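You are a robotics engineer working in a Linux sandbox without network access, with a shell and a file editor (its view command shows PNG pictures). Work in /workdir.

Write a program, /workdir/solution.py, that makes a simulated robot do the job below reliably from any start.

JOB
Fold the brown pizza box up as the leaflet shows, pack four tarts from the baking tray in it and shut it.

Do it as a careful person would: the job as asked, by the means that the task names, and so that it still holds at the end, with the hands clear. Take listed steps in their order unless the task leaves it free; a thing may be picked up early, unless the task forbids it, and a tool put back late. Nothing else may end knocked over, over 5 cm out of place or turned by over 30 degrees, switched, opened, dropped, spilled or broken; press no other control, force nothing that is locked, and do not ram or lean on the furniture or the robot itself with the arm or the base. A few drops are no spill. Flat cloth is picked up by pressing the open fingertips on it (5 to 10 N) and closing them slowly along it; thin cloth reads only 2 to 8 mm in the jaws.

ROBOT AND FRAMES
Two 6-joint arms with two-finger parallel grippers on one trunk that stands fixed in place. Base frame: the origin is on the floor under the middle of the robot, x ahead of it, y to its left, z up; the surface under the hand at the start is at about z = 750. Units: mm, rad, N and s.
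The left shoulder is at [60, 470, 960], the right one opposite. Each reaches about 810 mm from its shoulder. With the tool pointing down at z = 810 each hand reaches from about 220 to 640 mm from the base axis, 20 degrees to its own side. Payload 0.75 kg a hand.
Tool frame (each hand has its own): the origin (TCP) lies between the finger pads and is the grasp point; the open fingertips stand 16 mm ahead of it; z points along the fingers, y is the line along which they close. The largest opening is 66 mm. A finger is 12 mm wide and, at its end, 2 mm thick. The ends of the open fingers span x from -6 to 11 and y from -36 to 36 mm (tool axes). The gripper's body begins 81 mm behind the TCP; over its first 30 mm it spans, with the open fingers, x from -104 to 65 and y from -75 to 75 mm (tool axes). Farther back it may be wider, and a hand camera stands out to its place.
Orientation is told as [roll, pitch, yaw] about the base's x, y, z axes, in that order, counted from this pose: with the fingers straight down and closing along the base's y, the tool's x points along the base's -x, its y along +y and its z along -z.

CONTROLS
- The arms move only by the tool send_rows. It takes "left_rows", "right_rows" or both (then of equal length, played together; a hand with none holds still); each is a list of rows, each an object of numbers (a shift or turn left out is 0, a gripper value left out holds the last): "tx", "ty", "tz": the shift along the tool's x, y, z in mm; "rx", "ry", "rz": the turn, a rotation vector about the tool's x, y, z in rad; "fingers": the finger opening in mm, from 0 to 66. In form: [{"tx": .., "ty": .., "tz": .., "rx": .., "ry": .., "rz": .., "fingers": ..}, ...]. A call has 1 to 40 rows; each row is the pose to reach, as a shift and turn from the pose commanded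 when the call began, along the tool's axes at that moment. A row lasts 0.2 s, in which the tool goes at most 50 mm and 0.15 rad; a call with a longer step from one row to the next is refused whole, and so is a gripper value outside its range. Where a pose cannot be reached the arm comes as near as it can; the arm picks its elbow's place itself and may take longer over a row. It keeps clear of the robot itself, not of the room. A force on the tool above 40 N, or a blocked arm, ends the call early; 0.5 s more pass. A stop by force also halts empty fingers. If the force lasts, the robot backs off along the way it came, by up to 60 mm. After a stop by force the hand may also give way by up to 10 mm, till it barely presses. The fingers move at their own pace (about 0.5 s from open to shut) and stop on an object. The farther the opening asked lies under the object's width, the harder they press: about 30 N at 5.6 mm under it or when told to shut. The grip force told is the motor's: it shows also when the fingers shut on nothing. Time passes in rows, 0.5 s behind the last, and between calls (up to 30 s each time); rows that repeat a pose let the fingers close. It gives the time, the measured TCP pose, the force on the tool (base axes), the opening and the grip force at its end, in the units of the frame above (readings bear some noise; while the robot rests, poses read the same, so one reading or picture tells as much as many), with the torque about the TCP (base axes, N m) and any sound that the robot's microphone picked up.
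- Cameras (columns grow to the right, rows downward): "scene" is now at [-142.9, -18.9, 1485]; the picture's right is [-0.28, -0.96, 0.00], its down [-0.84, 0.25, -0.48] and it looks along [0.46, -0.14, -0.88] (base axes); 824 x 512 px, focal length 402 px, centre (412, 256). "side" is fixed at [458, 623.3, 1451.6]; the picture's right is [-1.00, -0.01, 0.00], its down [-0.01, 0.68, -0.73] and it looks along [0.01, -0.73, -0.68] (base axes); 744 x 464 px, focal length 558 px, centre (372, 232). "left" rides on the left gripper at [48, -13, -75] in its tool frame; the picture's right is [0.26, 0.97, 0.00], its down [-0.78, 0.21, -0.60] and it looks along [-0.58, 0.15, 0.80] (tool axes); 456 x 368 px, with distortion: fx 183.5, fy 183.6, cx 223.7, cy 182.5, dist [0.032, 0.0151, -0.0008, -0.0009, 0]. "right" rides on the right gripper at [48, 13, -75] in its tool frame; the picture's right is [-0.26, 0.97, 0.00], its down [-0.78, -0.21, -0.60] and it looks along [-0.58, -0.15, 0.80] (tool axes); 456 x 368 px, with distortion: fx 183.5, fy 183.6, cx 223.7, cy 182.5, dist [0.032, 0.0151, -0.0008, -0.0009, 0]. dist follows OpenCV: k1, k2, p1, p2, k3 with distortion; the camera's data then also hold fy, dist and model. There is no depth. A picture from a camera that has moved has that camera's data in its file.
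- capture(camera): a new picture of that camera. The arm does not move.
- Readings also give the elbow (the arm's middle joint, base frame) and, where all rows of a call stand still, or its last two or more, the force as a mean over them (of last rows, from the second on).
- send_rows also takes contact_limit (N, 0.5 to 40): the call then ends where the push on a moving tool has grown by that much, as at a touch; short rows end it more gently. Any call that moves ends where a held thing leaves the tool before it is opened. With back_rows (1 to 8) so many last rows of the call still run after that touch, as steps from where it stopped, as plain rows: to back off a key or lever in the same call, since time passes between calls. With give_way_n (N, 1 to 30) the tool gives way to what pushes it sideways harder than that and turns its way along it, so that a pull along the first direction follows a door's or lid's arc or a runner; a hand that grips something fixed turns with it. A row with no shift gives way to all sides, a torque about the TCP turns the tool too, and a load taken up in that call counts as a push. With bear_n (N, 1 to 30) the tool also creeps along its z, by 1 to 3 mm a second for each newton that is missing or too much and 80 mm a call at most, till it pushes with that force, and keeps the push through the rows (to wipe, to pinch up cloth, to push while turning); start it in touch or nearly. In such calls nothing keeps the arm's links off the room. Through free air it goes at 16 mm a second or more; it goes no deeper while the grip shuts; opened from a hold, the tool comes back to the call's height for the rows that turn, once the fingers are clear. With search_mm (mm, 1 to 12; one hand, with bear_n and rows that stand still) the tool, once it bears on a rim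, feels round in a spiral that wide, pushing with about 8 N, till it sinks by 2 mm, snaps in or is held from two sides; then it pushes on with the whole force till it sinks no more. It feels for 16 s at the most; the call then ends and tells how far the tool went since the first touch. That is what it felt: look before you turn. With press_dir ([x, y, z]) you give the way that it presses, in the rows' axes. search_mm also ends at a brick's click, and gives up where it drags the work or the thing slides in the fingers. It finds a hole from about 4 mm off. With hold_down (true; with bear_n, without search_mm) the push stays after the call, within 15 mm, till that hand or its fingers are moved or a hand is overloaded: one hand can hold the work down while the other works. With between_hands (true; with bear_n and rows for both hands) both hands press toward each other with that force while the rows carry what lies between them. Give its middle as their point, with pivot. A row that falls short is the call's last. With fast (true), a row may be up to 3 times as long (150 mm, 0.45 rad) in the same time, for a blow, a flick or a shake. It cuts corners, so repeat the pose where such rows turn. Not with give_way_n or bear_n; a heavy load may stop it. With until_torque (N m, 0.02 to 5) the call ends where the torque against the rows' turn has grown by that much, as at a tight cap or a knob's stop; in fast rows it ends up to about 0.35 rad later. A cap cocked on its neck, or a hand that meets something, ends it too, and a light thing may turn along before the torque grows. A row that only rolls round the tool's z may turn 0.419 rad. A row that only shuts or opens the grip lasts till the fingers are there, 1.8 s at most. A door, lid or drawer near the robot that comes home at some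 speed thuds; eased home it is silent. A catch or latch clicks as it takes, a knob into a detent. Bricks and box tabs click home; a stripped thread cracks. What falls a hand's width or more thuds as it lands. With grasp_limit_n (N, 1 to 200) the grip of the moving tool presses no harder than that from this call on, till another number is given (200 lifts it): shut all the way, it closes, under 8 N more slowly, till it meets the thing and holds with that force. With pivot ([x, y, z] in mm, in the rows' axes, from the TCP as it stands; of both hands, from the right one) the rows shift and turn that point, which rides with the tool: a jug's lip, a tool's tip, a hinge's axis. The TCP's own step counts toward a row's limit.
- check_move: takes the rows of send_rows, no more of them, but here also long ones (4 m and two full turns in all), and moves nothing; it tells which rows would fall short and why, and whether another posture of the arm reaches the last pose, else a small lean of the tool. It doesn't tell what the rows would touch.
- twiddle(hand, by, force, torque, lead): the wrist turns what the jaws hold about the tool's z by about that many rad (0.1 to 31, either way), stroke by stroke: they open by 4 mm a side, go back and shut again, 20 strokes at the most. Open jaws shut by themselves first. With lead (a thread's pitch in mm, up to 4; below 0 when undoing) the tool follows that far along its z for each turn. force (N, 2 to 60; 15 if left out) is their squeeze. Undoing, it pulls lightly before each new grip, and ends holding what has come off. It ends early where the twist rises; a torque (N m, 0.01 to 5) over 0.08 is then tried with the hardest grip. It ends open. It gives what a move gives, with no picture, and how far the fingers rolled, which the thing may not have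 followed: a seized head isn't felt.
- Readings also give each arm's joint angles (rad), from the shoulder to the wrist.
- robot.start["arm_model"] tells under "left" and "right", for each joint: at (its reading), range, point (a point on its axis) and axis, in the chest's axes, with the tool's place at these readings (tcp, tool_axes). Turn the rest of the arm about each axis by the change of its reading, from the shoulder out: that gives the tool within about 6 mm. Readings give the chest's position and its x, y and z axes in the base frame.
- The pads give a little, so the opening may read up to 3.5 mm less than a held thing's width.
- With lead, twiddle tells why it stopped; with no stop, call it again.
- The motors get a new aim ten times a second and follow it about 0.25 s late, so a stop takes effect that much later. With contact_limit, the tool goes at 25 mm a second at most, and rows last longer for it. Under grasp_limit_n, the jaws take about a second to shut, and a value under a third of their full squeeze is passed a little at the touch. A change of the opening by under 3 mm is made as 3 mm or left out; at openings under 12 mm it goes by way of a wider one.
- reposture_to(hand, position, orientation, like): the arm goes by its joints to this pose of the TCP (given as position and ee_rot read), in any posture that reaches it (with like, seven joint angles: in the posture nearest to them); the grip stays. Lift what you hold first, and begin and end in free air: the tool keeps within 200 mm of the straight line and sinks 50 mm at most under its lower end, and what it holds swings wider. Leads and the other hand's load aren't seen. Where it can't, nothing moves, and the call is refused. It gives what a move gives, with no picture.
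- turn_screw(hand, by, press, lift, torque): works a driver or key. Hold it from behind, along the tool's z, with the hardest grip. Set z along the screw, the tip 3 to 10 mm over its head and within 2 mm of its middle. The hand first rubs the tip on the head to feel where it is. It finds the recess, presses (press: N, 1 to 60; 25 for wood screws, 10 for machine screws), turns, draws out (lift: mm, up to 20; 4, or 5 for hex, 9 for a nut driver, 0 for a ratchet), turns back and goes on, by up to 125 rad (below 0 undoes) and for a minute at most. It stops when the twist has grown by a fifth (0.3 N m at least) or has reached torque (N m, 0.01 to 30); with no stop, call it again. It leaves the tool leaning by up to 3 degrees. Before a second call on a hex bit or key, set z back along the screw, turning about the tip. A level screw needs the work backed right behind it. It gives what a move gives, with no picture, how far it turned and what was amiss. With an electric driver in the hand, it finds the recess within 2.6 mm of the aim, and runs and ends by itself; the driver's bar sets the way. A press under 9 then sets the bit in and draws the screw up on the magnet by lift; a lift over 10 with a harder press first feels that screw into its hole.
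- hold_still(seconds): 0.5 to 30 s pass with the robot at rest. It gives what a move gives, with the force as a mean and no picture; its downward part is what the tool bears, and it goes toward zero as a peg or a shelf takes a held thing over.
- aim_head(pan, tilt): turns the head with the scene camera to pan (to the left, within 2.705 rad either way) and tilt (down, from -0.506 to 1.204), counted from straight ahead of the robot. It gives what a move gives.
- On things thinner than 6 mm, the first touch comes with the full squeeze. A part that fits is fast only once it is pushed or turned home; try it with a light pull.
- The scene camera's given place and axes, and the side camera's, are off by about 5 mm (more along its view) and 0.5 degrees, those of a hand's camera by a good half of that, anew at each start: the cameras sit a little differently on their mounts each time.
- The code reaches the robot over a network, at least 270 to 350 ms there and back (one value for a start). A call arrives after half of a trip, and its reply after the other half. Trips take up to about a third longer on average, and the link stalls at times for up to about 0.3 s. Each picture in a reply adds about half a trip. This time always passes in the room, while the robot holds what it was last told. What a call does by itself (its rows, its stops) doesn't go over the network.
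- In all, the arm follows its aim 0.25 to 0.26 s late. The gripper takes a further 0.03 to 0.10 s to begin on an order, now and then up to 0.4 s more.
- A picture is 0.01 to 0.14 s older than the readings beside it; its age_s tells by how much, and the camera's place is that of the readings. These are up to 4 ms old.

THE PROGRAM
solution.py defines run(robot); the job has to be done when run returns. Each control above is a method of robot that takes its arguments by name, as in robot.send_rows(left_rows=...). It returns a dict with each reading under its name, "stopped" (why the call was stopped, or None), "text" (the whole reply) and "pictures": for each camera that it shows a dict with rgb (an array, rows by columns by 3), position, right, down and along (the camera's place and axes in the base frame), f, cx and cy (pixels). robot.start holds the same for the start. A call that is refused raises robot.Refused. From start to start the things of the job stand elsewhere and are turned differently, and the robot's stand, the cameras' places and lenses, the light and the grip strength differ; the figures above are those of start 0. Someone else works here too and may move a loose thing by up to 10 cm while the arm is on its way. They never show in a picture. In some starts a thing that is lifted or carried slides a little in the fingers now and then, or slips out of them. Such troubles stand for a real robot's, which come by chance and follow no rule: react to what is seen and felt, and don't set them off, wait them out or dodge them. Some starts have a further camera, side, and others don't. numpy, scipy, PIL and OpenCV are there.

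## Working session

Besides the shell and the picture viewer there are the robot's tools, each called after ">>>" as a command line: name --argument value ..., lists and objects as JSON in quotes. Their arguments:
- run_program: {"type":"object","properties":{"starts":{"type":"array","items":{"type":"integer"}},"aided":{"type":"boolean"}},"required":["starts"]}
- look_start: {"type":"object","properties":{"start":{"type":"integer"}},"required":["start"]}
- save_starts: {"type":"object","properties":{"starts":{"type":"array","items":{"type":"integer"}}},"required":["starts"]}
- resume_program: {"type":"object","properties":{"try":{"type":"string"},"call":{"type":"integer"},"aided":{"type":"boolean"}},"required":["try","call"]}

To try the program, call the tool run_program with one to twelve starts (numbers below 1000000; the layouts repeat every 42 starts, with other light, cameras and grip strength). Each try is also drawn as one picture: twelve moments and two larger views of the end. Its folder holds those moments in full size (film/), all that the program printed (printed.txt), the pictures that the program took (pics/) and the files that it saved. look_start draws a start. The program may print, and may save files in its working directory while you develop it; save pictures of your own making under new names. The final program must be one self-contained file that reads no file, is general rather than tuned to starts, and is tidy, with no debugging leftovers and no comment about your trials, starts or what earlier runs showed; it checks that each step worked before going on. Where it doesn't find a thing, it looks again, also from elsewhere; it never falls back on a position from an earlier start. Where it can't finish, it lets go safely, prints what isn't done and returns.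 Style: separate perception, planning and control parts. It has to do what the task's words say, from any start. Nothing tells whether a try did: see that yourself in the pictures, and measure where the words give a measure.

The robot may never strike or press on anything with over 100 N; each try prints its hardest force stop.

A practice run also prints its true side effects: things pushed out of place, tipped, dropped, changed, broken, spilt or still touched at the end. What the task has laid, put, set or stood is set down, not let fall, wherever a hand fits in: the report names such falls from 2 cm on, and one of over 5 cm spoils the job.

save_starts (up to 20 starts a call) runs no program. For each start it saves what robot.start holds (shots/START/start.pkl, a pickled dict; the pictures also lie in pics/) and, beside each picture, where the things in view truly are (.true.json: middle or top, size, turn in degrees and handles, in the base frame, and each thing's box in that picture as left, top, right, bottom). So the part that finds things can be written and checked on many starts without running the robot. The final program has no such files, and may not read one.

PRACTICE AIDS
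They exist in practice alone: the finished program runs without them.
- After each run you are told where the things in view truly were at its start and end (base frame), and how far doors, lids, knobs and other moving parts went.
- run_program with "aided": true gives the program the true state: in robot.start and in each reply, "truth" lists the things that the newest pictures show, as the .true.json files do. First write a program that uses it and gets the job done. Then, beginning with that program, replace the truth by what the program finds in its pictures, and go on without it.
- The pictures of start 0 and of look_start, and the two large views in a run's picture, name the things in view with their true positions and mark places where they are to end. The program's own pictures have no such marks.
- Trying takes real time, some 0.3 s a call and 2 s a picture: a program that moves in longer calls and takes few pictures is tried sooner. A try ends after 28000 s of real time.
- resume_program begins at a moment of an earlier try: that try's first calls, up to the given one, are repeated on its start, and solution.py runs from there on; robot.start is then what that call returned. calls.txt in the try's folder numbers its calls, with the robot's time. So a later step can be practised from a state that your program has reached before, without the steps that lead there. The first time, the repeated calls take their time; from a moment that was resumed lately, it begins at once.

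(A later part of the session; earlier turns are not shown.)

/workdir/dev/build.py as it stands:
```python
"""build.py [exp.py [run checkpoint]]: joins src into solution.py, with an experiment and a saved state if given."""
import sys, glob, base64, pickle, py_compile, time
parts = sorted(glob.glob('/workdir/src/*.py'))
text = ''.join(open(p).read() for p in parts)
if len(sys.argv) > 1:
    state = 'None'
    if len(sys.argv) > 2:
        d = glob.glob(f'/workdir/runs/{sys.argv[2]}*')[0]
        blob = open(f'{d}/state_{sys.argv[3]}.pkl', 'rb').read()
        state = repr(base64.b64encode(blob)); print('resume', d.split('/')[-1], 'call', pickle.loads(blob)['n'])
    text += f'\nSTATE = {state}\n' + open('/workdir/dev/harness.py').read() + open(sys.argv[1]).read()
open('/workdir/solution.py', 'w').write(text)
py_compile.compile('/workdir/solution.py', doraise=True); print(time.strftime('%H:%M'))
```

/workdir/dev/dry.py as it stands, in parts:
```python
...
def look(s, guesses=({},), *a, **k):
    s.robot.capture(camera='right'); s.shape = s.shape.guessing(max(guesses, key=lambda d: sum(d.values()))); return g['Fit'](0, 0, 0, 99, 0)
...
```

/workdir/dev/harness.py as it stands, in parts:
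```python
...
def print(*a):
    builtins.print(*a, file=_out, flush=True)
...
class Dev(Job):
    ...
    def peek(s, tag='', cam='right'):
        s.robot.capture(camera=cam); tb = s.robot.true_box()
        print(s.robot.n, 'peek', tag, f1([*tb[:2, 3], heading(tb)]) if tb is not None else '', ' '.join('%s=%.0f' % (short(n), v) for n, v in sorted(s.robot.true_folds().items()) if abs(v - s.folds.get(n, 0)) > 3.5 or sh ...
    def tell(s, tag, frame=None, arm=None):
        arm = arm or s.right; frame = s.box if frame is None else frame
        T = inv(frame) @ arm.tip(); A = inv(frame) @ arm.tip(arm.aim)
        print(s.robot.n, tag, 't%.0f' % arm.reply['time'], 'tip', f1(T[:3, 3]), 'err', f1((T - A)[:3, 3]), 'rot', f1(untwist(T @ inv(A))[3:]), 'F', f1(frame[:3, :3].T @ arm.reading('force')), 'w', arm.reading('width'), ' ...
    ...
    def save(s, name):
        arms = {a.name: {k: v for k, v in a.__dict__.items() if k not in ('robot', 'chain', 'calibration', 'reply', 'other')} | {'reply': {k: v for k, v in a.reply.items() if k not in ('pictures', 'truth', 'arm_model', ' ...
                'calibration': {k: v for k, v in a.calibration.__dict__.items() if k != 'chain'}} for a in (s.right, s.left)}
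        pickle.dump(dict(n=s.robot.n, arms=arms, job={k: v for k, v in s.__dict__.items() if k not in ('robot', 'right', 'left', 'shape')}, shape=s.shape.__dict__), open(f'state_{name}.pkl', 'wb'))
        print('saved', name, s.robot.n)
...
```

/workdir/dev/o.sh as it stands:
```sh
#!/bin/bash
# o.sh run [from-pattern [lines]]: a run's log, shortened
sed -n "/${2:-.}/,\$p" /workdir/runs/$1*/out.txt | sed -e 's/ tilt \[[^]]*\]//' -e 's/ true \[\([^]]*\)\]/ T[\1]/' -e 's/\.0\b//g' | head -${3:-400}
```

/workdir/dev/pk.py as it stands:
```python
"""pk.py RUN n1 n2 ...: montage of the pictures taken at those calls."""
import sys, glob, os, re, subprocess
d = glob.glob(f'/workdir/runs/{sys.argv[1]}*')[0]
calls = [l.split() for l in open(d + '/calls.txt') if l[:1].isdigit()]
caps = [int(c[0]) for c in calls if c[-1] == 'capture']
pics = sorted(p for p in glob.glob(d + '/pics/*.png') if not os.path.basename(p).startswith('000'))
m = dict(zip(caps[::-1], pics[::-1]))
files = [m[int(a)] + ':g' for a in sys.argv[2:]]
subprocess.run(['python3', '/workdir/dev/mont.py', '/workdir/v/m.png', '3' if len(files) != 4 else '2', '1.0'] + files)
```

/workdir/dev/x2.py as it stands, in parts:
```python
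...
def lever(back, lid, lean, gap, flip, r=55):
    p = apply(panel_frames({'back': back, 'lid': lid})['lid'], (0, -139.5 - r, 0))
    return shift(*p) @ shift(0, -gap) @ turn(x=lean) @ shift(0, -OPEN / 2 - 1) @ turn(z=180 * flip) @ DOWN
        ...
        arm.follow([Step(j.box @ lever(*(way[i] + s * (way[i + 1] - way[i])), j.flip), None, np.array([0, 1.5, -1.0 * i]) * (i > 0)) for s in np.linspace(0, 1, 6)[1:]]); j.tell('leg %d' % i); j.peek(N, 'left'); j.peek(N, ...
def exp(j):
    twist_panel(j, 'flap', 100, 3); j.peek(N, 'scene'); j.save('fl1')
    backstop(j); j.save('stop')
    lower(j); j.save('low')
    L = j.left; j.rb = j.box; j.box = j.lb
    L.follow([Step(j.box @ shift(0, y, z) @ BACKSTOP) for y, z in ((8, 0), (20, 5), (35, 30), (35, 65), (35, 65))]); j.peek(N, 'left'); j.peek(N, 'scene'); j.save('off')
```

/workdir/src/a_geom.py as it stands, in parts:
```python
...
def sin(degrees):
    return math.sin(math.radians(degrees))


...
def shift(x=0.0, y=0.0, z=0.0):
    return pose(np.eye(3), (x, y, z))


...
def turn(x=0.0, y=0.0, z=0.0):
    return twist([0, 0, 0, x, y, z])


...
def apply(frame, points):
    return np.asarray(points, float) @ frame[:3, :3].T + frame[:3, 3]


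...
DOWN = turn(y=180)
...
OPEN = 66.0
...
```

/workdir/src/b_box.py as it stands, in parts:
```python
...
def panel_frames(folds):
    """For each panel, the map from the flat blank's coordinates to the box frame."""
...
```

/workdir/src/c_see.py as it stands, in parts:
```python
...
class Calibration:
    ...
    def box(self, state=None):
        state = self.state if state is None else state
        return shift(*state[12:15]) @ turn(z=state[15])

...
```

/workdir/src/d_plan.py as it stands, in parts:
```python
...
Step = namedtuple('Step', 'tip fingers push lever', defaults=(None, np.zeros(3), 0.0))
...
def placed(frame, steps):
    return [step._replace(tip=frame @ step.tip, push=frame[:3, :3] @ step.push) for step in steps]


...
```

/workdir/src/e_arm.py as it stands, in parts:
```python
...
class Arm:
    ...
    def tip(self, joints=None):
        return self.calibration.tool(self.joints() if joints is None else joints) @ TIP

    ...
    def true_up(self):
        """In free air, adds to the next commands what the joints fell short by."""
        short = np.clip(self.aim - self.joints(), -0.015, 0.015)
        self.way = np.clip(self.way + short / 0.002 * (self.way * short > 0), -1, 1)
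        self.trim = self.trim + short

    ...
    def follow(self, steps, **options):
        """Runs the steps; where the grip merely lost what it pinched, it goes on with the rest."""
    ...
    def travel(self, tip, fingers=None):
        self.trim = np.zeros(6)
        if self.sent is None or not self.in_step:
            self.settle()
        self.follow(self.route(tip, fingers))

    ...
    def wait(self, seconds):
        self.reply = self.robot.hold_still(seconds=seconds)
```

View /workdir/v/m.png

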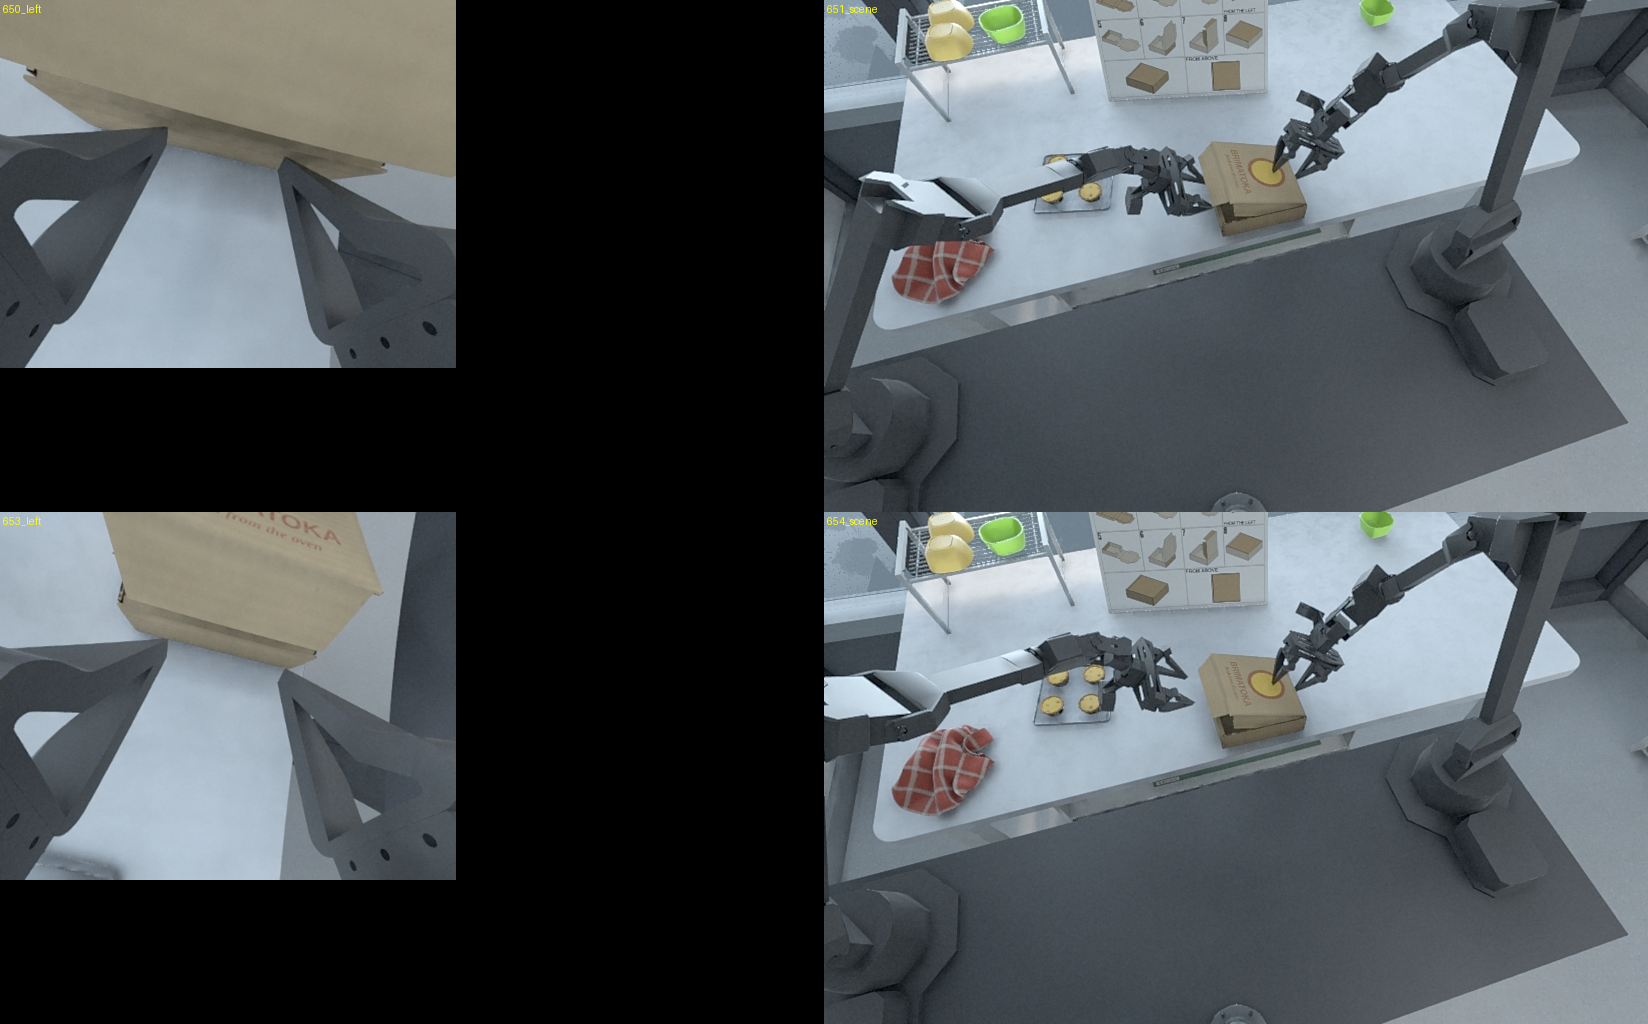

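```bash
cd /workdir && python3 - <<'E'
s=open('dev/x2.py').read()
s=s[:s.index('def exp(j):')]
s+='''def on_flap(lid, flap, gap=0.0, push=0.0, depth=22):
    f = panel_frames({'back': 90, 'lid': lid, 'flap': flap})['flap']
    p = apply(f, (0, -312 - depth, -gap - 3 * abs(sin(flap + lid - 138))))
    return Step(shift(*p) @ turn(x=-42) @ turn(z=90) @ DOWN, OPEN, f[:3, 2] * push)
def exp(j):
    L, arm = j.left, j.right
    j.look([{'back': 90, 'lid': 68}], arm=L, spread=5); j.lb = j.box
    l0, f0 = 69, 55
    L.follow(placed(j.box, [on_flap(l0, f0, g) for g in (30, 18, 10, 10)])); L.true_up()
    way = np.array([(l0, f0, 10, 0), (l0, f0, 0, 0), (70, 75, 0, 1.5), (71, 94, 0, 3), (76, 96, 0, 3), (81, 96, 0, 3)])
    for i in range(5):
        L.follow(placed(j.box, [on_flap(*(way[i] + s * (way[i + 1] - way[i]))) for s in (.33, .66, 1, 1)])); j.tell('leg %d' % i, arm=L); j.peek(N, 'left')
    j.peek(N, 'scene'); j.save('tucked')
    arm.follow([Step(j.rb @ lever(90, a, 37 - (a - 68) * .85, -3, j.flip), None, np.array([0, 1.5, -4.0])) for a in (72, 76, 80, 82, 82)]); j.tell('held', j.rb); j.peek(N, 'left')
    t = L.tip(L.aim)
    L.follow([Step(shift(*(j.box[:3, :3] @ (0, y, z))) @ t) for y, z in ((3, 1), (10, 5), (25, 20), (35, 50))]); j.peek(N, 'left')
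    for a, p in ((86, 5), (90, 6), (90, 9)):
        arm.follow([Step(j.rb @ lever(90, a, 37 - (a - 68) * .85, -3, j.flip), None, np.array([0, 1.5, -p]))] * 3); j.tell('press', j.rb); j.peek(N, 'left')
    j.save('home')
    arm.follow([Step(j.rb @ shift(0, y, z) @ lever(90, 90, 18, 0, j.flip)) for y, z in ((0, 3), (-3, 10), (-12, 30), (-30, 70), (-40, 120))]); j.peek(N, 'left')
    for t in (2, 5, 10, 30):
        arm.wait(t); j.peek(N, 'scene')
'''
open('dev/x2.py','w').write(s)
E
python3 dev/build.py dev/x2.py 049 off && python3 dev/dry.py 0 v | grep -E "room|!!|FAIL|Trace|Error|sim"
```

```text
resume 049_start0 call 584
22:28
sim time 74.19999999999997
```

>>> resume_program --try "049_start0" --call 584 --aided true

```text
start 0: the program ran to its end; ended at 1270 s after 33 calls; force stops 0; side effects: tart box lid is still touched; picture: runs/050_start0/film.png
truly, at the start (base frame, mm): brown pizza box middle [438.0, -149.0, 751.0], turned 156.0 degrees; tart middle [501.0, 224.0, 764.0], turned 87.0 degrees; brown pizza box inside top [438.0, -150.0, 753.0], turned 156.0 degrees; tart middle [564.0, 124.0, 764.0], turned 37.0 degrees; tart middle [583.0, 206.0, 764.0], turned 137.0 degrees; tart middle [482.0, 143.0, 764.0], turned -13.0 degrees; baking tray middle [532.0, 174.0, 754.0], turned -13.0 degrees; brown pizza box right front ear middle [385.0, 3.0, 751.0], turned to -0.0 degrees (shut 90.0, open 0.0); brown pizza box right side middle [337.0, -104.0, 751.0], turned to 0.0 degrees (shut 90.0, open 0.0); red towel middle [416.0, 440.0, 771.0], its own corners [[446.0, 491.0, 751.0], [460.0, 377.0, 751.0], [414.0, 402.0, 787.0], [389.0, 546.0, 751.0]], 27% lying open; brown pizza box right back ear middle [291.0, -209.0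, 751.0], turned to 0.0 degrees (shut 90.0, open 0.0); brown pizza box inner wall middle [508.0, 7.0, 751.0], turned to 0.0 degrees (shut 90.0, open 0.0); brown pizza box wall top middle [497.0, -18.0, 751.0], turned to -0.0 degrees (shut 90.0, open 0.0); brown pizza box front wall middle [486.0, -43.0, 751.0], turned to -0.0 degrees (shut 90.0, open 0.0); brown pizza box back wall middle [391.0, -255.0, 751.0], turned to -0.0 degrees (shut 90.0, open 0.0); brown pizza box right lid wing middle [253.0, -317.0, 751.0], turned to 0.0 degrees (shut 90.0, open 0.0)
truly, at the end (base frame, mm): brown pizza box middle [384.0, -206.0, 751.0], turned 179.0 degrees; tart middle [501.0, 224.0, 764.0], turned 87.0 degrees; brown pizza box inside top [384.0, -208.0, 753.0], turned 179.0 degrees; tart middle [564.0, 124.0, 764.0], turned 37.0 degrees; tart middle [583.0, 206.0, 764.0], turned 137.0 degrees; tart middle [482.0, 143.0, 764.0], turned -13.0 degrees; brown pizza box lid middle [382.0, -299.0, 873.0], turned to 54.3 degrees (shut 90.0, open 0.0); brown pizza box lid flap middle [383.0, -254.0, 964.0], turned to 43.6 degrees (shut 90.0, open 0.0); brown pizza box wall top middle [385.0, -118.0, 800.0], turned to 75.9 degrees (shut 90.0, open 0.0); brown pizza box front wall middle [385.0, -115.0, 776.0], turned to 89.6 degrees (shut 90.0, open 0.0); brown pizza box left lid wing middle [465.0, -281.0, 870.0], turned to 88.9 degrees (shut 90.0, open 0.0); brown pizza box inner wall middle [385.0, -122.0, 778.0], turned to 103.0 degrees (shut 90.0, open 0.0); brown pizza box right lid wing middle [300.0, -279.0, 870.0], turned to 89.1 degrees (shut 90.0, open 0.0); brown pizza box back wall middle [382.0, -312.0, 771.0], turned to 54.0 degrees (shut 90.0, open 0.0); brown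 pizza box left back ear middle [442.0, -297.0, 776.0], turned to 86.4 degrees (shut 90.0, open 0.0); brown pizza box right back ear middle [323.0, -295.0, 776.0], turned to 87.1 degrees (shut 90.0, open 0.0)
truly, parts that move: brown pizza box right front ear turns from 90 (shut) to 0 (open) degrees: -0 at the start, -0 to -0 on the way, -0 at the end; brown pizza box right side turns from 90 (shut) to 0 (open) degrees: 0 at the start, 0 to 90.2 on the way, 89.9 at the end; brown pizza box right back ear turns from 90 (shut) to 0 (open) degrees: 0 at the start, 0 to 90.1 on the way, 87.1 at the end; brown pizza box inner wall turns from 90 (shut) to 0 (open) degrees: 0 at the start, 0 to 103 on the way, 103 at the end; brown pizza box wall top turns from 90 (shut) to 0 (open) degrees: -0 at the start, -0 to 76.1 on the way, 75.9 at the end; brown pizza box front wall turns from 90 (shut) to 0 (open) degrees: -0 at the start, -0 to 89.6 on the way, 89.6 at the end; brown pizza box back wall turns from 90 (shut) to 0 (open) degrees: -0 at the start, -0 to 90.6 on the way, 54 at the end; brown pizza box right lid wing turns from 90 (shut) to 0 (open) degrees: 0 at the start, 0 to 89.5 on the way, 89.1 at the end
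```

```bash
cd /workdir && dev/o.sh 050; sed -i "s/'1.0'\]/'0.7']/" dev/pk.py; cat dev/mont.py
```

```text
585 look 127/3 box [387.1 -203.9 749.8 -1.1] T[381 -205 -1] back=90(90) lid=70(69) flap=55(55) nbe=85(90) fbe=84(90)
587 leg 0 t1194 tip [0.3 89.1 101.2] err [0.4 0.1 0.5] rot [-0 -0.2 -0.1] F [-1.7 2.7 1.7] w 66 g 0.1
588 peek back lid flap fw nw [381 -205 -1] back=90 fbe=90 fw=89 flap=54 lid=70 nbe=90 nw=90
589 leg 1 t1196 tip [-0.6 84.1 91.3] err [-0.6 -0.5 -0.1] rot [0 0.2 0.3] F [-2.3 4.4 2.2] w 66 g 0.1
590 peek back lid flap fw nw [381 -207 -1] back=90 fbe=90 fw=89 flap=61 lid=72 nbe=90 nw=90
591 leg 2 t1198 tip [0.1 80.3 86.4] err [0.2 0.3 1.4] rot [0 0.2 0.2] F [-3.4 6.9 2.1] w 66 g 0.1
592 peek back lid flap fw nw [381 -207 -1] back=86 fbe=89 fw=89 flap=70 lid=77 nbe=89 nw=90
593 leg 3 t1200 tip [0.2 82.1 72.5] err [0.2 0.1 2.7] rot [-0.3 -0.1 0] F [-0.3 1.5 1.9] w 66 g 0
594 peek back lid flap fw nw [381 -208 -1] back=86 fbe=89 fw=89 flap=75 lid=81 nbe=89 nw=89
595 leg 4 t1203 tip [1.6 80.7 68.2] err [1.6 -2.6 13.6] rot [-1.1 -0.3 0] F [-2.1 7.6 10] w 66 g 0.4
596 peek back lid flap fw nw [383 -210 -1] back=86 fbe=89 fw=89 flap=73 lid=82 nbe=89 nw=89
597 peek back lid flap fw nw [383 -210 -1] back=86 fbe=89 fw=89 flap=73 lid=82 nbe=89 nw=89
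saved tucked 597
598 held t1206 tip [2.1 -71.3 47.9] err [2.1 -6.3 3.9] rot [0 -0.5 0.1] F [-6.7 -8.9 14.9] w 65.7 g 0
599 peek back lid flap fw nw [384 -211 -1] back=86 fbe=89 fw=89 flap=72 lid=82 nbe=89 nw=89
601 peek back lid flap fw nw [383 -208 -1] back=88 fbe=90 fw=89 flap=55 lid=82 nbe=90 nw=89
602 press t1210 tip [0.1 -63.6 44.7] err [0.1 1.7 2.6] rot [0.1 -0.3 -0] F [-1.3 -0.8 2.4] w 66 g 0
603 peek back lid flap fw nw [383 -208 -1] back=89 fbe=90 fw=89 flap=55 lid=85 nbe=90 nw=89
604 press t1212 tip [0.1 -63 42.8] err [0.1 2.8 2.7] rot [0.2 -0.5 0.1] F [-3 -2.4 12.1] w 66 g 0.1
605 peek back lid flap fw nw [383 -208 -1] back=91 fbe=92 fw=89 flap=32 lid=87 nbe=90 nw=89
606 press t1214 tip [0.3 -63 42.8] err [0.3 2.8 2.7] rot [0.1 -0.4 0.2] F [-3.2 -2.2 11.9] w 66 g 0.1
607 peek back lid flap fw nw [384 -208 -1] back=91 fbe=92 fw=89 flap=31 lid=87 nbe=90 nw=89
saved home 607
609 peek back lid flap fw nw [384 -206 -1] back=54 fw=89 flap=44 lid=55 nw=89
611 peek back lid flap fw nw [384 -206 -1] back=54 fw=89 flap=44 lid=55 nw=89
613 peek back lid flap fw nw [384 -206 -1] back=54 fw=89 flap=44 lid=54 nw=89
615 peek back lid flap fw nw [384 -206 -1] back=54 fw=89 flap=44 lid=54 nw=89
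617 peek back lid flap fw nw [384 -206 -1] back=54 fw=89 flap=44 lid=54 nw=89
saved end 617
real 59 s
import sys
from PIL import Image, ImageDraw
# mont.py out cols scale file[:x0,y0,x1,y1][:r] ...
out,cols,sc=sys.argv[1],int(sys.argv[2]),float(sys.argv[3])
ims=[]
for a in sys.argv[4:]:
    p=a.split(':'); im=Image.open(p[0]).convert('RGB')
    for q in p[1:]:
        if q=='r': im=im.rotate(180)
        elif q=='g': im=im.point(lambda v:int(255*(v/255)**0.6))
        else: im=im.crop(tuple(map(int,q.split(','))))
    im=im.resize((int(im.width*sc),int(im.height*sc)),Image.LANCZOS)
    ImageDraw.Draw(im).text((3,3),p[0].split('/')[-1][:-4],fill=(255,255,0))
    ims.append(im)
w=max(i.width for i in ims); h=max(i.height for i in ims)
M=Image.new('RGB',(w*cols,h*((len(ims)+cols-1)//cols)))
for i,im in enumerate(ims): M.paste(im,(w*(i%cols),h*(i//cols)))
M.save(out)
```

```bash
cd /workdir && python3 - <<'E'
s=open('dev/x2.py').read()
s=s.replace("def on_flap(lid, flap, gap=0.0, push=0.0, depth=22):","def on_flap(lid, flap, gap=0.0, push=0.0, depth=26):")
s=s.replace("(l0, f0, 0, 0), (70, 75, 0, 1.5), (71, 94, 0, 3), (76, 96, 0, 3), (81, 96, 0, 3)])","(l0, f0, 0, 0), (68, 78, -3, 2), (69, 99, -5, 3), (74, 101, -6, 3), (79, 101, -6, 3)])")
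s=s.replace("(2, 5, 10, 30)","(2, 10, 30)")
open('dev/x2.py','w').write(s)
E
python3 dev/build.py dev/x2.py 049 off && python3 dev/dry.py 0 v | grep -E "room|!!|FAIL|Trace|Error|sim"
```

```text
resume 049_start0 call 584
22:33
sim time 68.79999999999998
```

>>> resume_program --try "049_start0" --call 584 --aided true

```text
start 0: the program ran to its end; ended at 1264 s after 31 calls; force stops 0; side effects: tart box lid is still touched; picture: runs/051_start0/film.png
truly, at the start (base frame, mm): brown pizza box middle [438.0, -149.0, 751.0], turned 156.0 degrees; tart middle [501.0, 224.0, 764.0], turned 87.0 degrees; brown pizza box inside top [438.0, -150.0, 753.0], turned 156.0 degrees; tart middle [564.0, 124.0, 764.0], turned 37.0 degrees; tart middle [583.0, 206.0, 764.0], turned 137.0 degrees; tart middle [482.0, 143.0, 764.0], turned -13.0 degrees; baking tray middle [532.0, 174.0, 754.0], turned -13.0 degrees; brown pizza box right front ear middle [385.0, 3.0, 751.0], turned to -0.0 degrees (shut 90.0, open 0.0); brown pizza box right side middle [337.0, -104.0, 751.0], turned to 0.0 degrees (shut 90.0, open 0.0); red towel middle [416.0, 440.0, 771.0], its own corners [[446.0, 491.0, 751.0], [460.0, 377.0, 751.0], [414.0, 402.0, 787.0], [389.0, 546.0, 751.0]], 27% lying open; brown pizza box right back ear middle [291.0, -209.0, 751.0], turned to 0.0 degrees (shut 90.0, open 0.0); brown pizza box inner wall middle [508.0, 7.0, 751.0], turned to 0.0 degrees (shut 90.0, open 0.0); brown pizza box wall top middle [497.0, -18.0, 751.0], turned to -0.0 degrees (shut 90.0, open 0.0); brown pizza box front wall middle [486.0, -43.0, 751.0], turned to -0.0 degrees (shut 90.0, open 0.0); brown pizza box back wall middle [391.0, -255.0, 751.0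], turned to -0.0 degrees (shut 90.0, open 0.0); brown pizza box right lid wing middle [253.0, -317.0, 751.0], turned to 0.0 degrees (shut 90.0, open 0.0)
truly, at the end (base frame, mm): brown pizza box middle [383.0, -206.0, 751.0], turned 179.0 degrees; tart middle [501.0, 224.0, 764.0], turned 87.0 degrees; brown pizza box inside top [383.0, -208.0, 753.0], turned 179.0 degrees; tart middle [564.0, 124.0, 764.0], turned 37.0 degrees; tart middle [583.0, 206.0, 764.0], turned 137.0 degrees; tart middle [482.0, 143.0, 764.0], turned -13.0 degrees; brown pizza box lid middle [382.0, -299.0, 873.0], turned to 54.4 degrees (shut 90.0, open 0.0); brown pizza box lid flap middle [382.0, -254.0, 964.0], turned to 43.6 degrees (shut 90.0, open 0.0); brown pizza box wall top middle [384.0, -118.0, 800.0], turned to 75.9 degrees (shut 90.0, open 0.0); brown pizza box front wall middle [384.0, -114.0, 776.0], turned to 89.6 degrees (shut 90.0, open 0.0); brown pizza box inner wall middle [384.0, -121.0, 777.0], turned to 103.0 degrees (shut 90.0, open 0.0); brown pizza box left lid wing middle [464.0, -281.0, 870.0], turned to 88.9 degrees (shut 90.0, open 0.0); brown pizza box right lid wing middle [300.0, -279.0, 870.0], turned to 88.7 degrees (shut 90.0, open 0.0); brown pizza box back wall middle [382.0, -312.0, 771.0], turned to 53.9 degrees (shut 90.0, open 0.0); brown pizza box left back ear middle [442.0, -296.0, 776.0], turned to 86.4 degrees (shut 90.0, open 0.0); brown pizza box right back ear middle [322.0, -295.0, 776.0], turned to 87.1 degrees (shut 90.0, open 0.0)
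truly, parts that move: brown pizza box right front ear turns from 90 (shut) to 0 (open) degrees: -0 at the start, -0 to -0 on the way, -0 at the end; brown pizza box right side turns from 90 (shut) to 0 (open) degrees: 0 at the start, 0 to 89.9 on the way, 89.9 at the end; brown pizza box right back ear turns from 90 (shut) to 0 (open) degrees: 0 at the start, 0 to 87.2 on the way, 87.1 at the end; brown pizza box inner wall turns from 90 (shut) to 0 (open) degrees: 0 at the start, 0 to 103 on the way, 103 at the end; brown pizza box wall top turns from 90 (shut) to 0 (open) degrees: -0 at the start, -0 to 76 on the way, 75.9 at the end; brown pizza box front wall turns from 90 (shut) to 0 (open) degrees: -0 at the start, -0 to 89.6 on the way, 89.6 at the end; brown pizza box back wall turns from 90 (shut) to 0 (open) degrees: -0 at the start, -0 to 90.6 on the way, 53.9 at the end; brown pizza box right lid wing turns from 90 (shut) to 0 (open) degrees: 0 at the start, 0 to 89.5 on the way, 88.7 at the end
```

```bash
cd /workdir && dev/o.sh 051; python3 dev/pk.py 051 588 590 592 594 596 601
```

```text
585 look 126/3 box [387.1 -203.9 749.8 -1.1] T[381 -205 -1] back=89(90) lid=71(69) flap=55(55)
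587 leg 0 t1194 tip [0.3 92 99.2] err [0.3 -0.3 0.7] rot [-0.1 -0.2 -0.1] F [-2.1 4 0.9] w 66 g 0.1
588 peek back lid flap fw nw [381 -205 -1] back=90 fw=89 flap=54 lid=70 nw=90
589 leg 1 t1196 tip [0.8 83.1 89.9] err [0.8 1.1 -1.9] rot [0.3 0.5 0.3] F [-3.2 6.1 0.3] w 66 g 0
590 peek back lid flap fw nw [381 -207 -1] back=88 fw=89 flap=65 lid=74 nw=90
591 leg 2 t1198 tip [3.5 75 86.8] err [3.5 2.1 1.4] rot [0.2 0.1 0.2] F [-4.1 9.4 2.7] w 66 g 0.1
592 peek back lid flap fw nw [382 -209 -1] back=86 fw=89 flap=75 lid=79 nw=89
593 leg 3 t1200 tip [4.3 76 75.2] err [4.3 2.2 4.4] rot [0.2 -0.1 0.1] F [-1.7 7.2 4.8] w 66 g 0.1
594 peek back lid flap fw nw [383 -211 -1] back=86 fw=89 flap=73 lid=82 nw=89
595 leg 4 t1203 tip [5.5 73.2 74.8] err [5.5 -2 18.5] rot [-1.3 -0.3 0.3] F [-2.3 10.4 13.9] w 66 g 1.2
596 peek back lid flap fw nw [384 -214 -1] back=86 fw=89 flap=73 lid=82 nw=89
597 peek back lid flap fw nw [384 -214 -1] back=86 fw=89 flap=73 lid=82 nw=89
saved tucked 597
598 held t1206 tip [4.2 -74.5 48.1] err [4.2 -9.4 4.1] rot [0.1 -0.8 -0.3] F [-6.8 -11.2 13.6] w 65.4 g 0
599 peek back lid flap fw nw [385 -214 -1] back=86 fw=89 flap=72 lid=82 nw=89
601 peek back lid flap fw nw [382 -208 0] back=88 fw=89 flap=55 lid=82 nw=89
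602 press t1210 tip [-0 -63.6 44.4] err [-0 1.7 2.3] rot [0.3 -0.3 -0] F [-1.2 -0.9 2.5] w 66 g 0.1
603 peek back lid flap fw nw [383 -208 0] back=89 fw=89 flap=55 lid=85 nw=89
604 press t1212 tip [0.3 -63 42.8] err [0.3 2.7 2.7] rot [0.4 -0.5 0.1] F [-4.3 -2.9 11.9] w 66 g 0.1
605 peek back lid flap fw nw [383 -208 0] back=91 fw=89 flap=33 lid=86 nw=89
606 press t1214 tip [0.4 -63 42.7] err [0.4 2.8 2.6] rot [0.3 -0.5 0.2] F [-2 -1.2 12.4] w 66 g 0.2
607 peek back lid flap fw nw [383 -208 0] back=91 fw=89 flap=31 lid=87 nw=89
saved home 607
609 peek back lid flap fw nw [383 -206 -1] back=54 fw=89 flap=44 lid=55 nw=89
611 peek back lid flap fw nw [383 -206 -1] back=54 fw=89 flap=44 lid=55 nw=89
613 peek back lid flap fw nw [383 -206 -1] back=54 fw=89 flap=44 lid=54 nw=89
615 peek back lid flap fw nw [383 -206 -1] back=54 fw=89 flap=44 lid=54 nw=89
saved end 615
real 56 s
```

View /workdir/v/m.png

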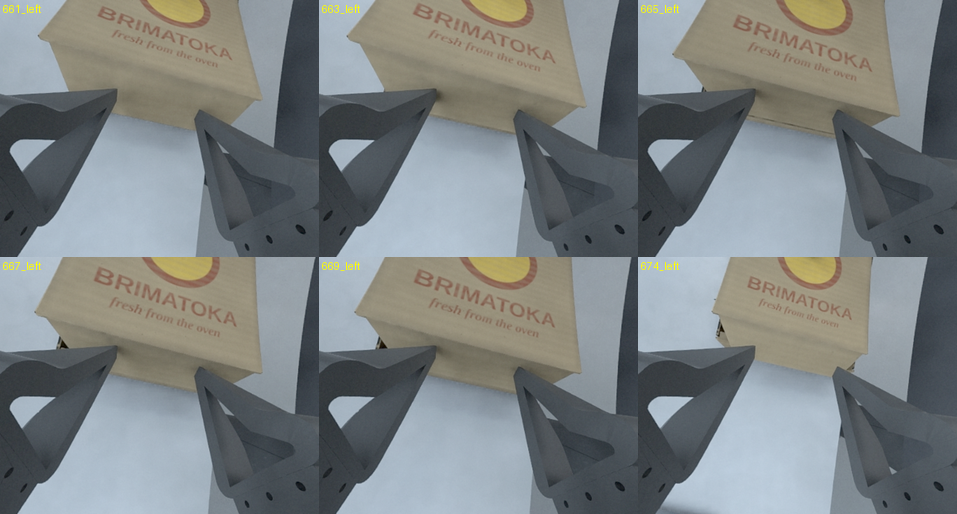

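```bash
cd /workdir && python3 - <<'E'
s=open('dev/x2.py').read()
s=s[:s.index('def exp(j):')]
s+='''def horn(y, z, push=0.0):
    return Step(shift(0, y + 2, z) @ turn(x=-38) @ DOWN, 0.0, np.array([0, -push, 0]))
def exp(j):
    L, arm = j.left, j.right
    def down(a, p): return Step(j.rb @ lever(90, a, 37 - (a - 68) * .85, -3, j.flip), None, np.array([0, 1.5, -p]))
    L.travel(j.box @ horn(150, 90).tip, 0.0)
    j.look([{'back': 90, 'lid': 68}], arm=L, spread=5); j.lb = j.box
    arm.follow([down(71, 2)] * 2)
    L.follow(placed(j.box, [horn(*w) for w in ((135, 65), (120, 58), (112, 58), (112, 58))])); L.true_up(); j.peek(N, 'left')
    for ws in (((104, 58, 0), (96, 58, 1), (90, 58, 2)), ((85, 58, 2), (80, 58, 3)), ((77, 58, 3), (74, 58, 3))):
        L.follow(placed(j.box, [horn(*w) for w in ws + ws[-1:]])); j.tell('horn', arm=L); j.peek(N, 'left')
    j.peek(N, 'scene'); j.save('horn')
    for a, p in ((75, 4), (79, 5), (82, 6)):
        arm.follow([down(a, p)] * 3); j.tell('down', j.rb); j.tell('left', arm=L); j.peek(N, 'left')
    j.save('tucked')
    L.follow(placed(j.box, [horn(*w) for w in ((78, 59), (84, 60), (95, 62), (120, 75), (150, 90))])); j.peek(N, 'left')
    for a, p in ((86, 5), (90, 6), (90, 9)):
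        arm.follow([down(a, p)] * 3); j.tell('press', j.rb); j.peek(N, 'left')
    j.save('home')
    arm.follow([Step(j.rb @ shift(0, y, z) @ lever(90, 90, 18, 0, j.flip)) for y, z in ((0, 3), (-3, 10), (-12, 30), (-30, 70), (-40, 120))]); j.peek(N, 'left')
    for t in (2, 10, 30):
        arm.wait(t); j.peek(N, 'scene')
'''
open('dev/x2.py','w').write(s)
E
python3 dev/build.py dev/x2.py 049 off && python3 dev/dry.py 0 v | grep -E "room|!!|FAIL|Trace|Error|sim"
```

```text
resume 049_start0 call 584
22:38
sim time 73.19999999999996
```

>>> resume_program --try "049_start0" --call 584 --aided true

```text
start 0: the program ran to its end; ended at 1268 s after 34 calls; force stops 0; side effects: none; picture: runs/052_start0/film.png
truly, at the start (base frame, mm): brown pizza box middle [438.0, -149.0, 751.0], turned 156.0 degrees; tart middle [501.0, 224.0, 764.0], turned 87.0 degrees; brown pizza box inside top [438.0, -150.0, 753.0], turned 156.0 degrees; tart middle [564.0, 124.0, 764.0], turned 37.0 degrees; tart middle [583.0, 206.0, 764.0], turned 137.0 degrees; tart middle [482.0, 143.0, 764.0], turned -13.0 degrees; baking tray middle [532.0, 174.0, 754.0], turned -13.0 degrees; brown pizza box right front ear middle [385.0, 3.0, 751.0], turned to -0.0 degrees (shut 90.0, open 0.0); brown pizza box right side middle [337.0, -104.0, 751.0], turned to 0.0 degrees (shut 90.0, open 0.0); red towel middle [416.0, 440.0, 771.0], its own corners [[446.0, 491.0, 751.0], [460.0, 377.0, 751.0], [414.0, 402.0, 787.0], [389.0, 546.0, 751.0]], 27% lying open; brown pizza box right back ear middle [291.0, -209.0, 751.0], turned to 0.0 degrees (shut 90.0, open 0.0); brown pizza box inner wall middle [508.0, 7.0, 751.0], turned to 0.0 degrees (shut 90.0, open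 0.0); brown pizza box wall top middle [497.0, -18.0, 751.0], turned to -0.0 degrees (shut 90.0, open 0.0); brown pizza box front wall middle [486.0, -43.0, 751.0], turned to -0.0 degrees (shut 90.0, open 0.0); brown pizza box back wall middle [391.0, -255.0, 751.0], turned to -0.0 degrees (shut 90.0, open 0.0); brown pizza box right lid wing middle [253.0, -317.0, 751.0], turned to 0.0 degrees (shut 90.0, open 0.0)
truly, at the end (base frame, mm): brown pizza box middle [383.0, -198.0, 751.0], turned 179.0 degrees; tart middle [501.0, 224.0, 764.0], turned 87.0 degrees; brown pizza box inside top [383.0, -199.0, 753.0], turned 179.0 degrees; tart middle [564.0, 124.0, 764.0], turned 37.0 degrees; tart middle [583.0, 206.0, 764.0], turned 137.0 degrees; tart middle [482.0, 143.0, 764.0], turned -13.0 degrees; brown pizza box lid middle [381.0, -295.0, 873.0], turned to 52.8 degrees (shut 90.0, open 0.0); brown pizza box lid flap middle [382.0, -255.0, 966.0], turned to 43.8 degrees (shut 90.0, open 0.0); brown pizza box wall top middle [384.0, -109.0, 800.0], turned to 75.9 degrees (shut 90.0, open 0.0); brown pizza box front wall middle [384.0, -106.0, 776.0], turned to 89.6 degrees (shut 90.0, open 0.0); brown pizza box left lid wing middle [464.0, -278.0, 871.0], turned to 89.0 degrees (shut 90.0, open 0.0); brown pizza box inner wall middle [384.0, -113.0, 777.0], turned to 103.0 degrees (shut 90.0, open 0.0); brown pizza box right lid wing middle [299.0, -275.0, 871.0], turned to 89.4 degrees (shut 90.0, open 0.0); brown pizza box back wall middle [381.0, -304.0, 771.0], turned to 52.7 degrees (shut 90.0, open 0.0); brown pizza box left back ear middle [441.0, -289.0, 776.0], turned to 86.4 degrees (shut 90.0, open 0.0); brown pizza box right back ear middle [321.0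, -286.0, 776.0], turned to 87.1 degrees (shut 90.0, open 0.0)
truly, parts that move: brown pizza box right front ear turns from 90 (shut) to 0 (open) degrees: -0 at the start, -0 to -0 on the way, -0 at the end; brown pizza box right side turns from 90 (shut) to 0 (open) degrees: 0 at the start, 0 to 89.9 on the way, 89.9 at the end; brown pizza box right back ear turns from 90 (shut) to 0 (open) degrees: 0 at the start, 0 to 87.1 on the way, 87.1 at the end; brown pizza box inner wall turns from 90 (shut) to 0 (open) degrees: 0 at the start, 0 to 103 on the way, 103 at the end; brown pizza box wall top turns from 90 (shut) to 0 (open) degrees: -0 at the start, -0 to 76 on the way, 75.9 at the end; brown pizza box front wall turns from 90 (shut) to 0 (open) degrees: -0 at the start, -0 to 89.6 on the way, 89.6 at the end; brown pizza box back wall turns from 90 (shut) to 0 (open) degrees: -0 at the start, -0 to 90.6 on the way, 52.7 at the end; brown pizza box right lid wing turns from 90 (shut) to 0 (open) degrees: 0 at the start, 0 to 89.5 on the way, 89.4 at the end
```

```bash
cd /workdir && dev/o.sh 052; python3 dev/pk.py 052 589 591 593 595 598 602
```

```text
586 look 144/0 box [388.3 -205.4 750.3 -0.7] T[381 -205 -1] back=90(90) lid=70(70)
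589 peek back lid flap fw nw [381 -203 -1] back=90 fw=89 flap=54 lid=71 nw=90
590 horn t1199 tip [2 94.1 57.3] err [2 2.1 -0.7] rot [0.5 0 0.1] F [-3 6.8 0.3] w 0 g 23.4
591 peek back lid flap fw nw [382 -203 -1] back=90 fw=89 flap=68 lid=69 nw=90
592 horn t1201 tip [3 85.7 56.4] err [3 3.7 -1.6] rot [0.5 -0.1 0.2] F [-1.7 6.7 0] w 0 g 23.4
593 peek back lid flap fw nw [383 -203 -1] back=90 fw=89 flap=83 lid=67 nw=89
594 horn t1203 tip [3.5 79.2 56.6] err [3.5 3.2 -1.4] rot [0.3 -0.4 0.1] F [-3.5 8.2 -0.6] w 0 g 22.9
595 peek back lid flap fw nw [384 -202 -1] back=90 fw=89 flap=93 lid=66 nw=89
596 peek back lid flap fw nw [384 -202 -1] back=90 fw=89 flap=93 lid=66 nw=89
saved horn 596
597 down t1206 tip [3.1 -66 53.2] err [3.1 -1.1 5.7] rot [0.4 -0.6 -0.1] F [-3.3 -4.9 12.6] w 66 g 0
597 left t1203 tip [3.5 79.2 56.6] err [3.5 3.2 -1.4] rot [0.3 -0.4 0.1] F [-3.5 8.2 -0.6] w 0 g 22.9
598 peek back lid flap fw nw [384 -202 -1] back=90 fw=89 flap=94 lid=67 nw=89
599 down t1208 tip [3.8 -66.3 54.1] err [3.8 -1.4 8.6] rot [0.7 -0.8 0.1] F [-6.7 -6.8 17.7] w 66 g 0.2
599 left t1203 tip [3.5 79.2 56.6] err [3.5 3.2 -1.4] rot [0.3 -0.4 0.1] F [-3.5 8.2 -0.6] w 0 g 22.9
600 peek back lid flap fw nw [384 -202 -1] back=90 fw=89 flap=95 lid=68 nw=89
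601 down t1210 tip [4.7 -66.4 54.4] err [4.7 -1.4 10.3] rot [0.9 -1.2 -0.1] F [-6.4 -8.4 22.6] w 66 g 0
601 left t1203 tip [3.5 79.2 56.6] err [3.5 3.2 -1.4] rot [0.3 -0.4 0.1] F [-3.5 8.2 -0.6] w 0 g 22.9
602 peek back lid flap fw nw [385 -202 -1] back=90 fw=89 flap=95 lid=69 nw=89
saved tucked 602
604 peek back lid flap fw nw [384 -199 -1] back=88 fw=89 flap=49 lid=79 nw=89
605 press t1214 tip [-0.2 -64.7 44.4] err [-0.2 0.6 2.3] rot [0.2 -0.2 -0.4] F [-0.9 -0.8 1.8] w 66 g 0
606 peek back lid flap fw nw [381 -200 -1] back=89 fw=89 flap=49 lid=84 nw=89
607 press t1216 tip [0.2 -63.8 42.5] err [0.2 2 2.4] rot [0.3 -0.4 0.2] F [-4.6 -2.8 13.2] w 66 g 0
608 peek back lid flap fw nw [381 -200 -1] back=91 fw=89 flap=35 lid=86 nw=89
609 press t1218 tip [0.4 -63.7 42.4] err [0.4 2.1 2.3] rot [0.2 -0.4 0.3] F [-4.5 -2 13.7] w 66 g 0
610 peek back lid flap fw nw [382 -200 -1] back=91 fw=89 flap=33 lid=86 nw=89
saved home 610
612 peek back lid flap fw nw [383 -198 -1] back=53 fw=89 flap=44 lid=53 nw=89
614 peek back lid flap fw nw [383 -198 -1] back=53 fw=89 flap=44 lid=53 nw=89
616 peek back lid flap fw nw [383 -198 -1] back=53 fw=89 flap=44 lid=53 nw=89
618 peek back lid flap fw nw [383 -198 -1] back=53 fw=89 flap=44 lid=53 nw=89
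saved end 618
real 48 s
```

View /workdir/v/m.png

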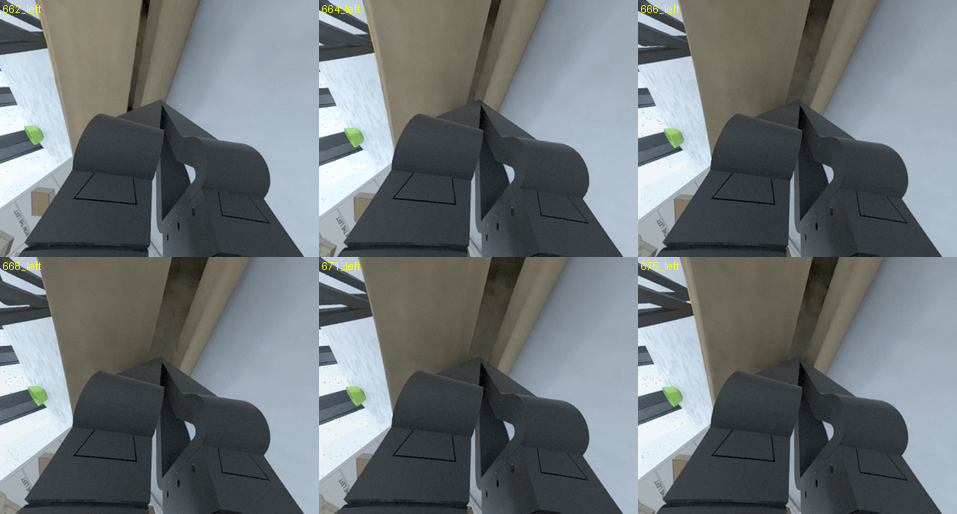

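```bash
cd /workdir && python3 - <<'E'
s=open('dev/x2.py').read()
a=s.index("    arm.follow([down(71, 2)] * 2)"); b=s.index("    j.save('tucked')")
s=s[:a]+'''    z = apply(panel_frames(j.folds)['flap'], (0, -350, 0))[2] - 6; print('z', z)
    L.follow(placed(j.box, [horn(*w) for w in ((135, z), (120, z), (112, z), (112, z))])); L.true_up(); j.peek(N, 'left')
    for ws in (((104, z, 0), (96, z - 2, 1), (90, z - 5, 2)), ((83, z - 8, 3), (77, z - 11, 3)), ((75, 64, 3), (75, 59, 3), (75, 55, 3))):
        L.follow(placed(j.box, [horn(*w) for w in ws + ws[-1:]])); j.tell('horn', arm=L); j.peek(N, 'left')
    j.peek(N, 'scene'); j.save('horn')
    for a, p in ((76, 4), (80, 6), (82, 9)):
        arm.follow([down(a, p)] * 3); j.tell('down', j.rb); j.peek(N, 'left')
'''+s[b:]
s=s.replace("((78, 59), (84, 60), (95, 62)","((78, 57), (84, 59), (95, 62)")
open('dev/x2.py','w').write(s)
E
python3 dev/build.py dev/x2.py 049 off && python3 dev/dry.py 0 v | grep -E "room|!!|FAIL|Trace|Error|sim"
```

```text
resume 049_start0 call 584
22:42
sim time 72.09999999999997
```

>>> resume_program --try "049_start0" --call 584 --aided true

```text
start 0: the program ran to its end; ended at 1267 s after 33 calls; force stops 0; side effects: none; picture: runs/053_start0/film.png
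truly, at the start (base frame, mm): brown pizza box middle [438.0, -149.0, 751.0], turned 156.0 degrees; tart middle [501.0, 224.0, 764.0], turned 87.0 degrees; brown pizza box inside top [438.0, -150.0, 753.0], turned 156.0 degrees; tart middle [564.0, 124.0, 764.0], turned 37.0 degrees; tart middle [583.0, 206.0, 764.0], turned 137.0 degrees; tart middle [482.0, 143.0, 764.0], turned -13.0 degrees; baking tray middle [532.0, 174.0, 754.0], turned -13.0 degrees; brown pizza box right front ear middle [385.0, 3.0, 751.0], turned to -0.0 degrees (shut 90.0, open 0.0); brown pizza box right side middle [337.0, -104.0, 751.0], turned to 0.0 degrees (shut 90.0, open 0.0); red towel middle [416.0, 440.0, 771.0], its own corners [[446.0, 491.0, 751.0], [460.0, 377.0, 751.0], [414.0, 402.0, 787.0], [389.0, 546.0, 751.0]], 27% lying open; brown pizza box right back ear middle [291.0, -209.0, 751.0], turned to 0.0 degrees (shut 90.0, open 0.0); brown pizza box inner wall middle [508.0, 7.0, 751.0], turned to 0.0 degrees (shut 90.0, open 0.0); brown pizza box wall top middle [497.0, -18.0, 751.0], turned to -0.0 degrees (shut 90.0, open 0.0); brown pizza box front wall middle [486.0, -43.0, 751.0], turned to -0.0 degrees (shut 90.0, open 0.0); brown pizza box back wall middle [391.0, -255.0, 751.0], turned to -0.0 degrees (shut 90.0, open 0.0); brown pizza box right lid wing middle [253.0, -317.0, 751.0], turned to 0.0 degrees (shut 90.0, open 0.0)
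truly, at the end (base frame, mm): brown pizza box middle [379.0, -206.0, 751.0], turned 180.0 degrees; tart middle [501.0, 224.0, 764.0], turned 87.0 degrees; brown pizza box inside top [379.0, -208.0, 753.0], turned 180.0 degrees; tart middle [564.0, 124.0, 764.0], turned 37.0 degrees; tart middle [583.0, 206.0, 764.0], turned 137.0 degrees; tart middle [482.0, 143.0, 764.0], turned -13.0 degrees; brown pizza box wall top middle [379.0, -118.0, 800.0], turned to 76.0 degrees (shut 90.0, open 0.0); brown pizza box front wall middle [379.0, -114.0, 776.0], turned to 89.6 degrees (shut 90.0, open 0.0); brown pizza box inner wall middle [379.0, -121.0, 777.0], turned to 102.9 degrees (shut 90.0, open 0.0); brown pizza box lid flap middle [379.0, -126.0, 775.0], turned to 85.6 degrees (shut 90.0, open 0.0); brown pizza box back wall middle [379.0, -299.0, 776.0], turned to 87.5 degrees (shut 90.0, open 0.0); brown pizza box lid middle [379.0, -213.0, 797.0], turned to 94.2 degrees (shut 90.0, open 0.0); brown pizza box left side middle [466.0, -206.0, 776.0], turned to 89.5 degrees (shut 90.0, open 0.0); brown pizza box left lid wing middle [461.0, -211.0, 778.0], turned to 89.0 degrees (shut 90.0, open 0.0); brown pizza box right lid wing middle [297.0, -210.0, 778.0], turned to 89.2 degrees (shut 90.0, open 0.0); brown pizza box right side middle [292.0, -206.0, 776.0], turned to 89.9 degrees (shut 90.0, open 0.0)
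truly, parts that move: brown pizza box right front ear turns from 90 (shut) to 0 (open) degrees: -0 at the start, -0 to -0 on the way, -0 at the end; brown pizza box right side turns from 90 (shut) to 0 (open) degrees: 0 at the start, 0 to 89.9 on the way, 89.9 at the end; brown pizza box right back ear turns from 90 (shut) to 0 (open) degrees: 0 at the start, 0 to 0 on the way, 0 at the end; brown pizza box inner wall turns from 90 (shut) to 0 (open) degrees: 0 at the start, 0 to 102.9 on the way, 102.9 at the end; brown pizza box wall top turns from 90 (shut) to 0 (open) degrees: -0 at the start, -0 to 76 on the way, 76 at the end; brown pizza box front wall turns from 90 (shut) to 0 (open) degrees: -0 at the start, -0 to 89.6 on the way, 89.6 at the end; brown pizza box back wall turns from 90 (shut) to 0 (open) degrees: -0 at the start, -0 to 90.5 on the way, 87.5 at the end; brown pizza box right lid wing turns from 90 (shut) to 0 (open) degrees: 0 at the start, 0 to 89.5 on the way, 89.2 at the end
```

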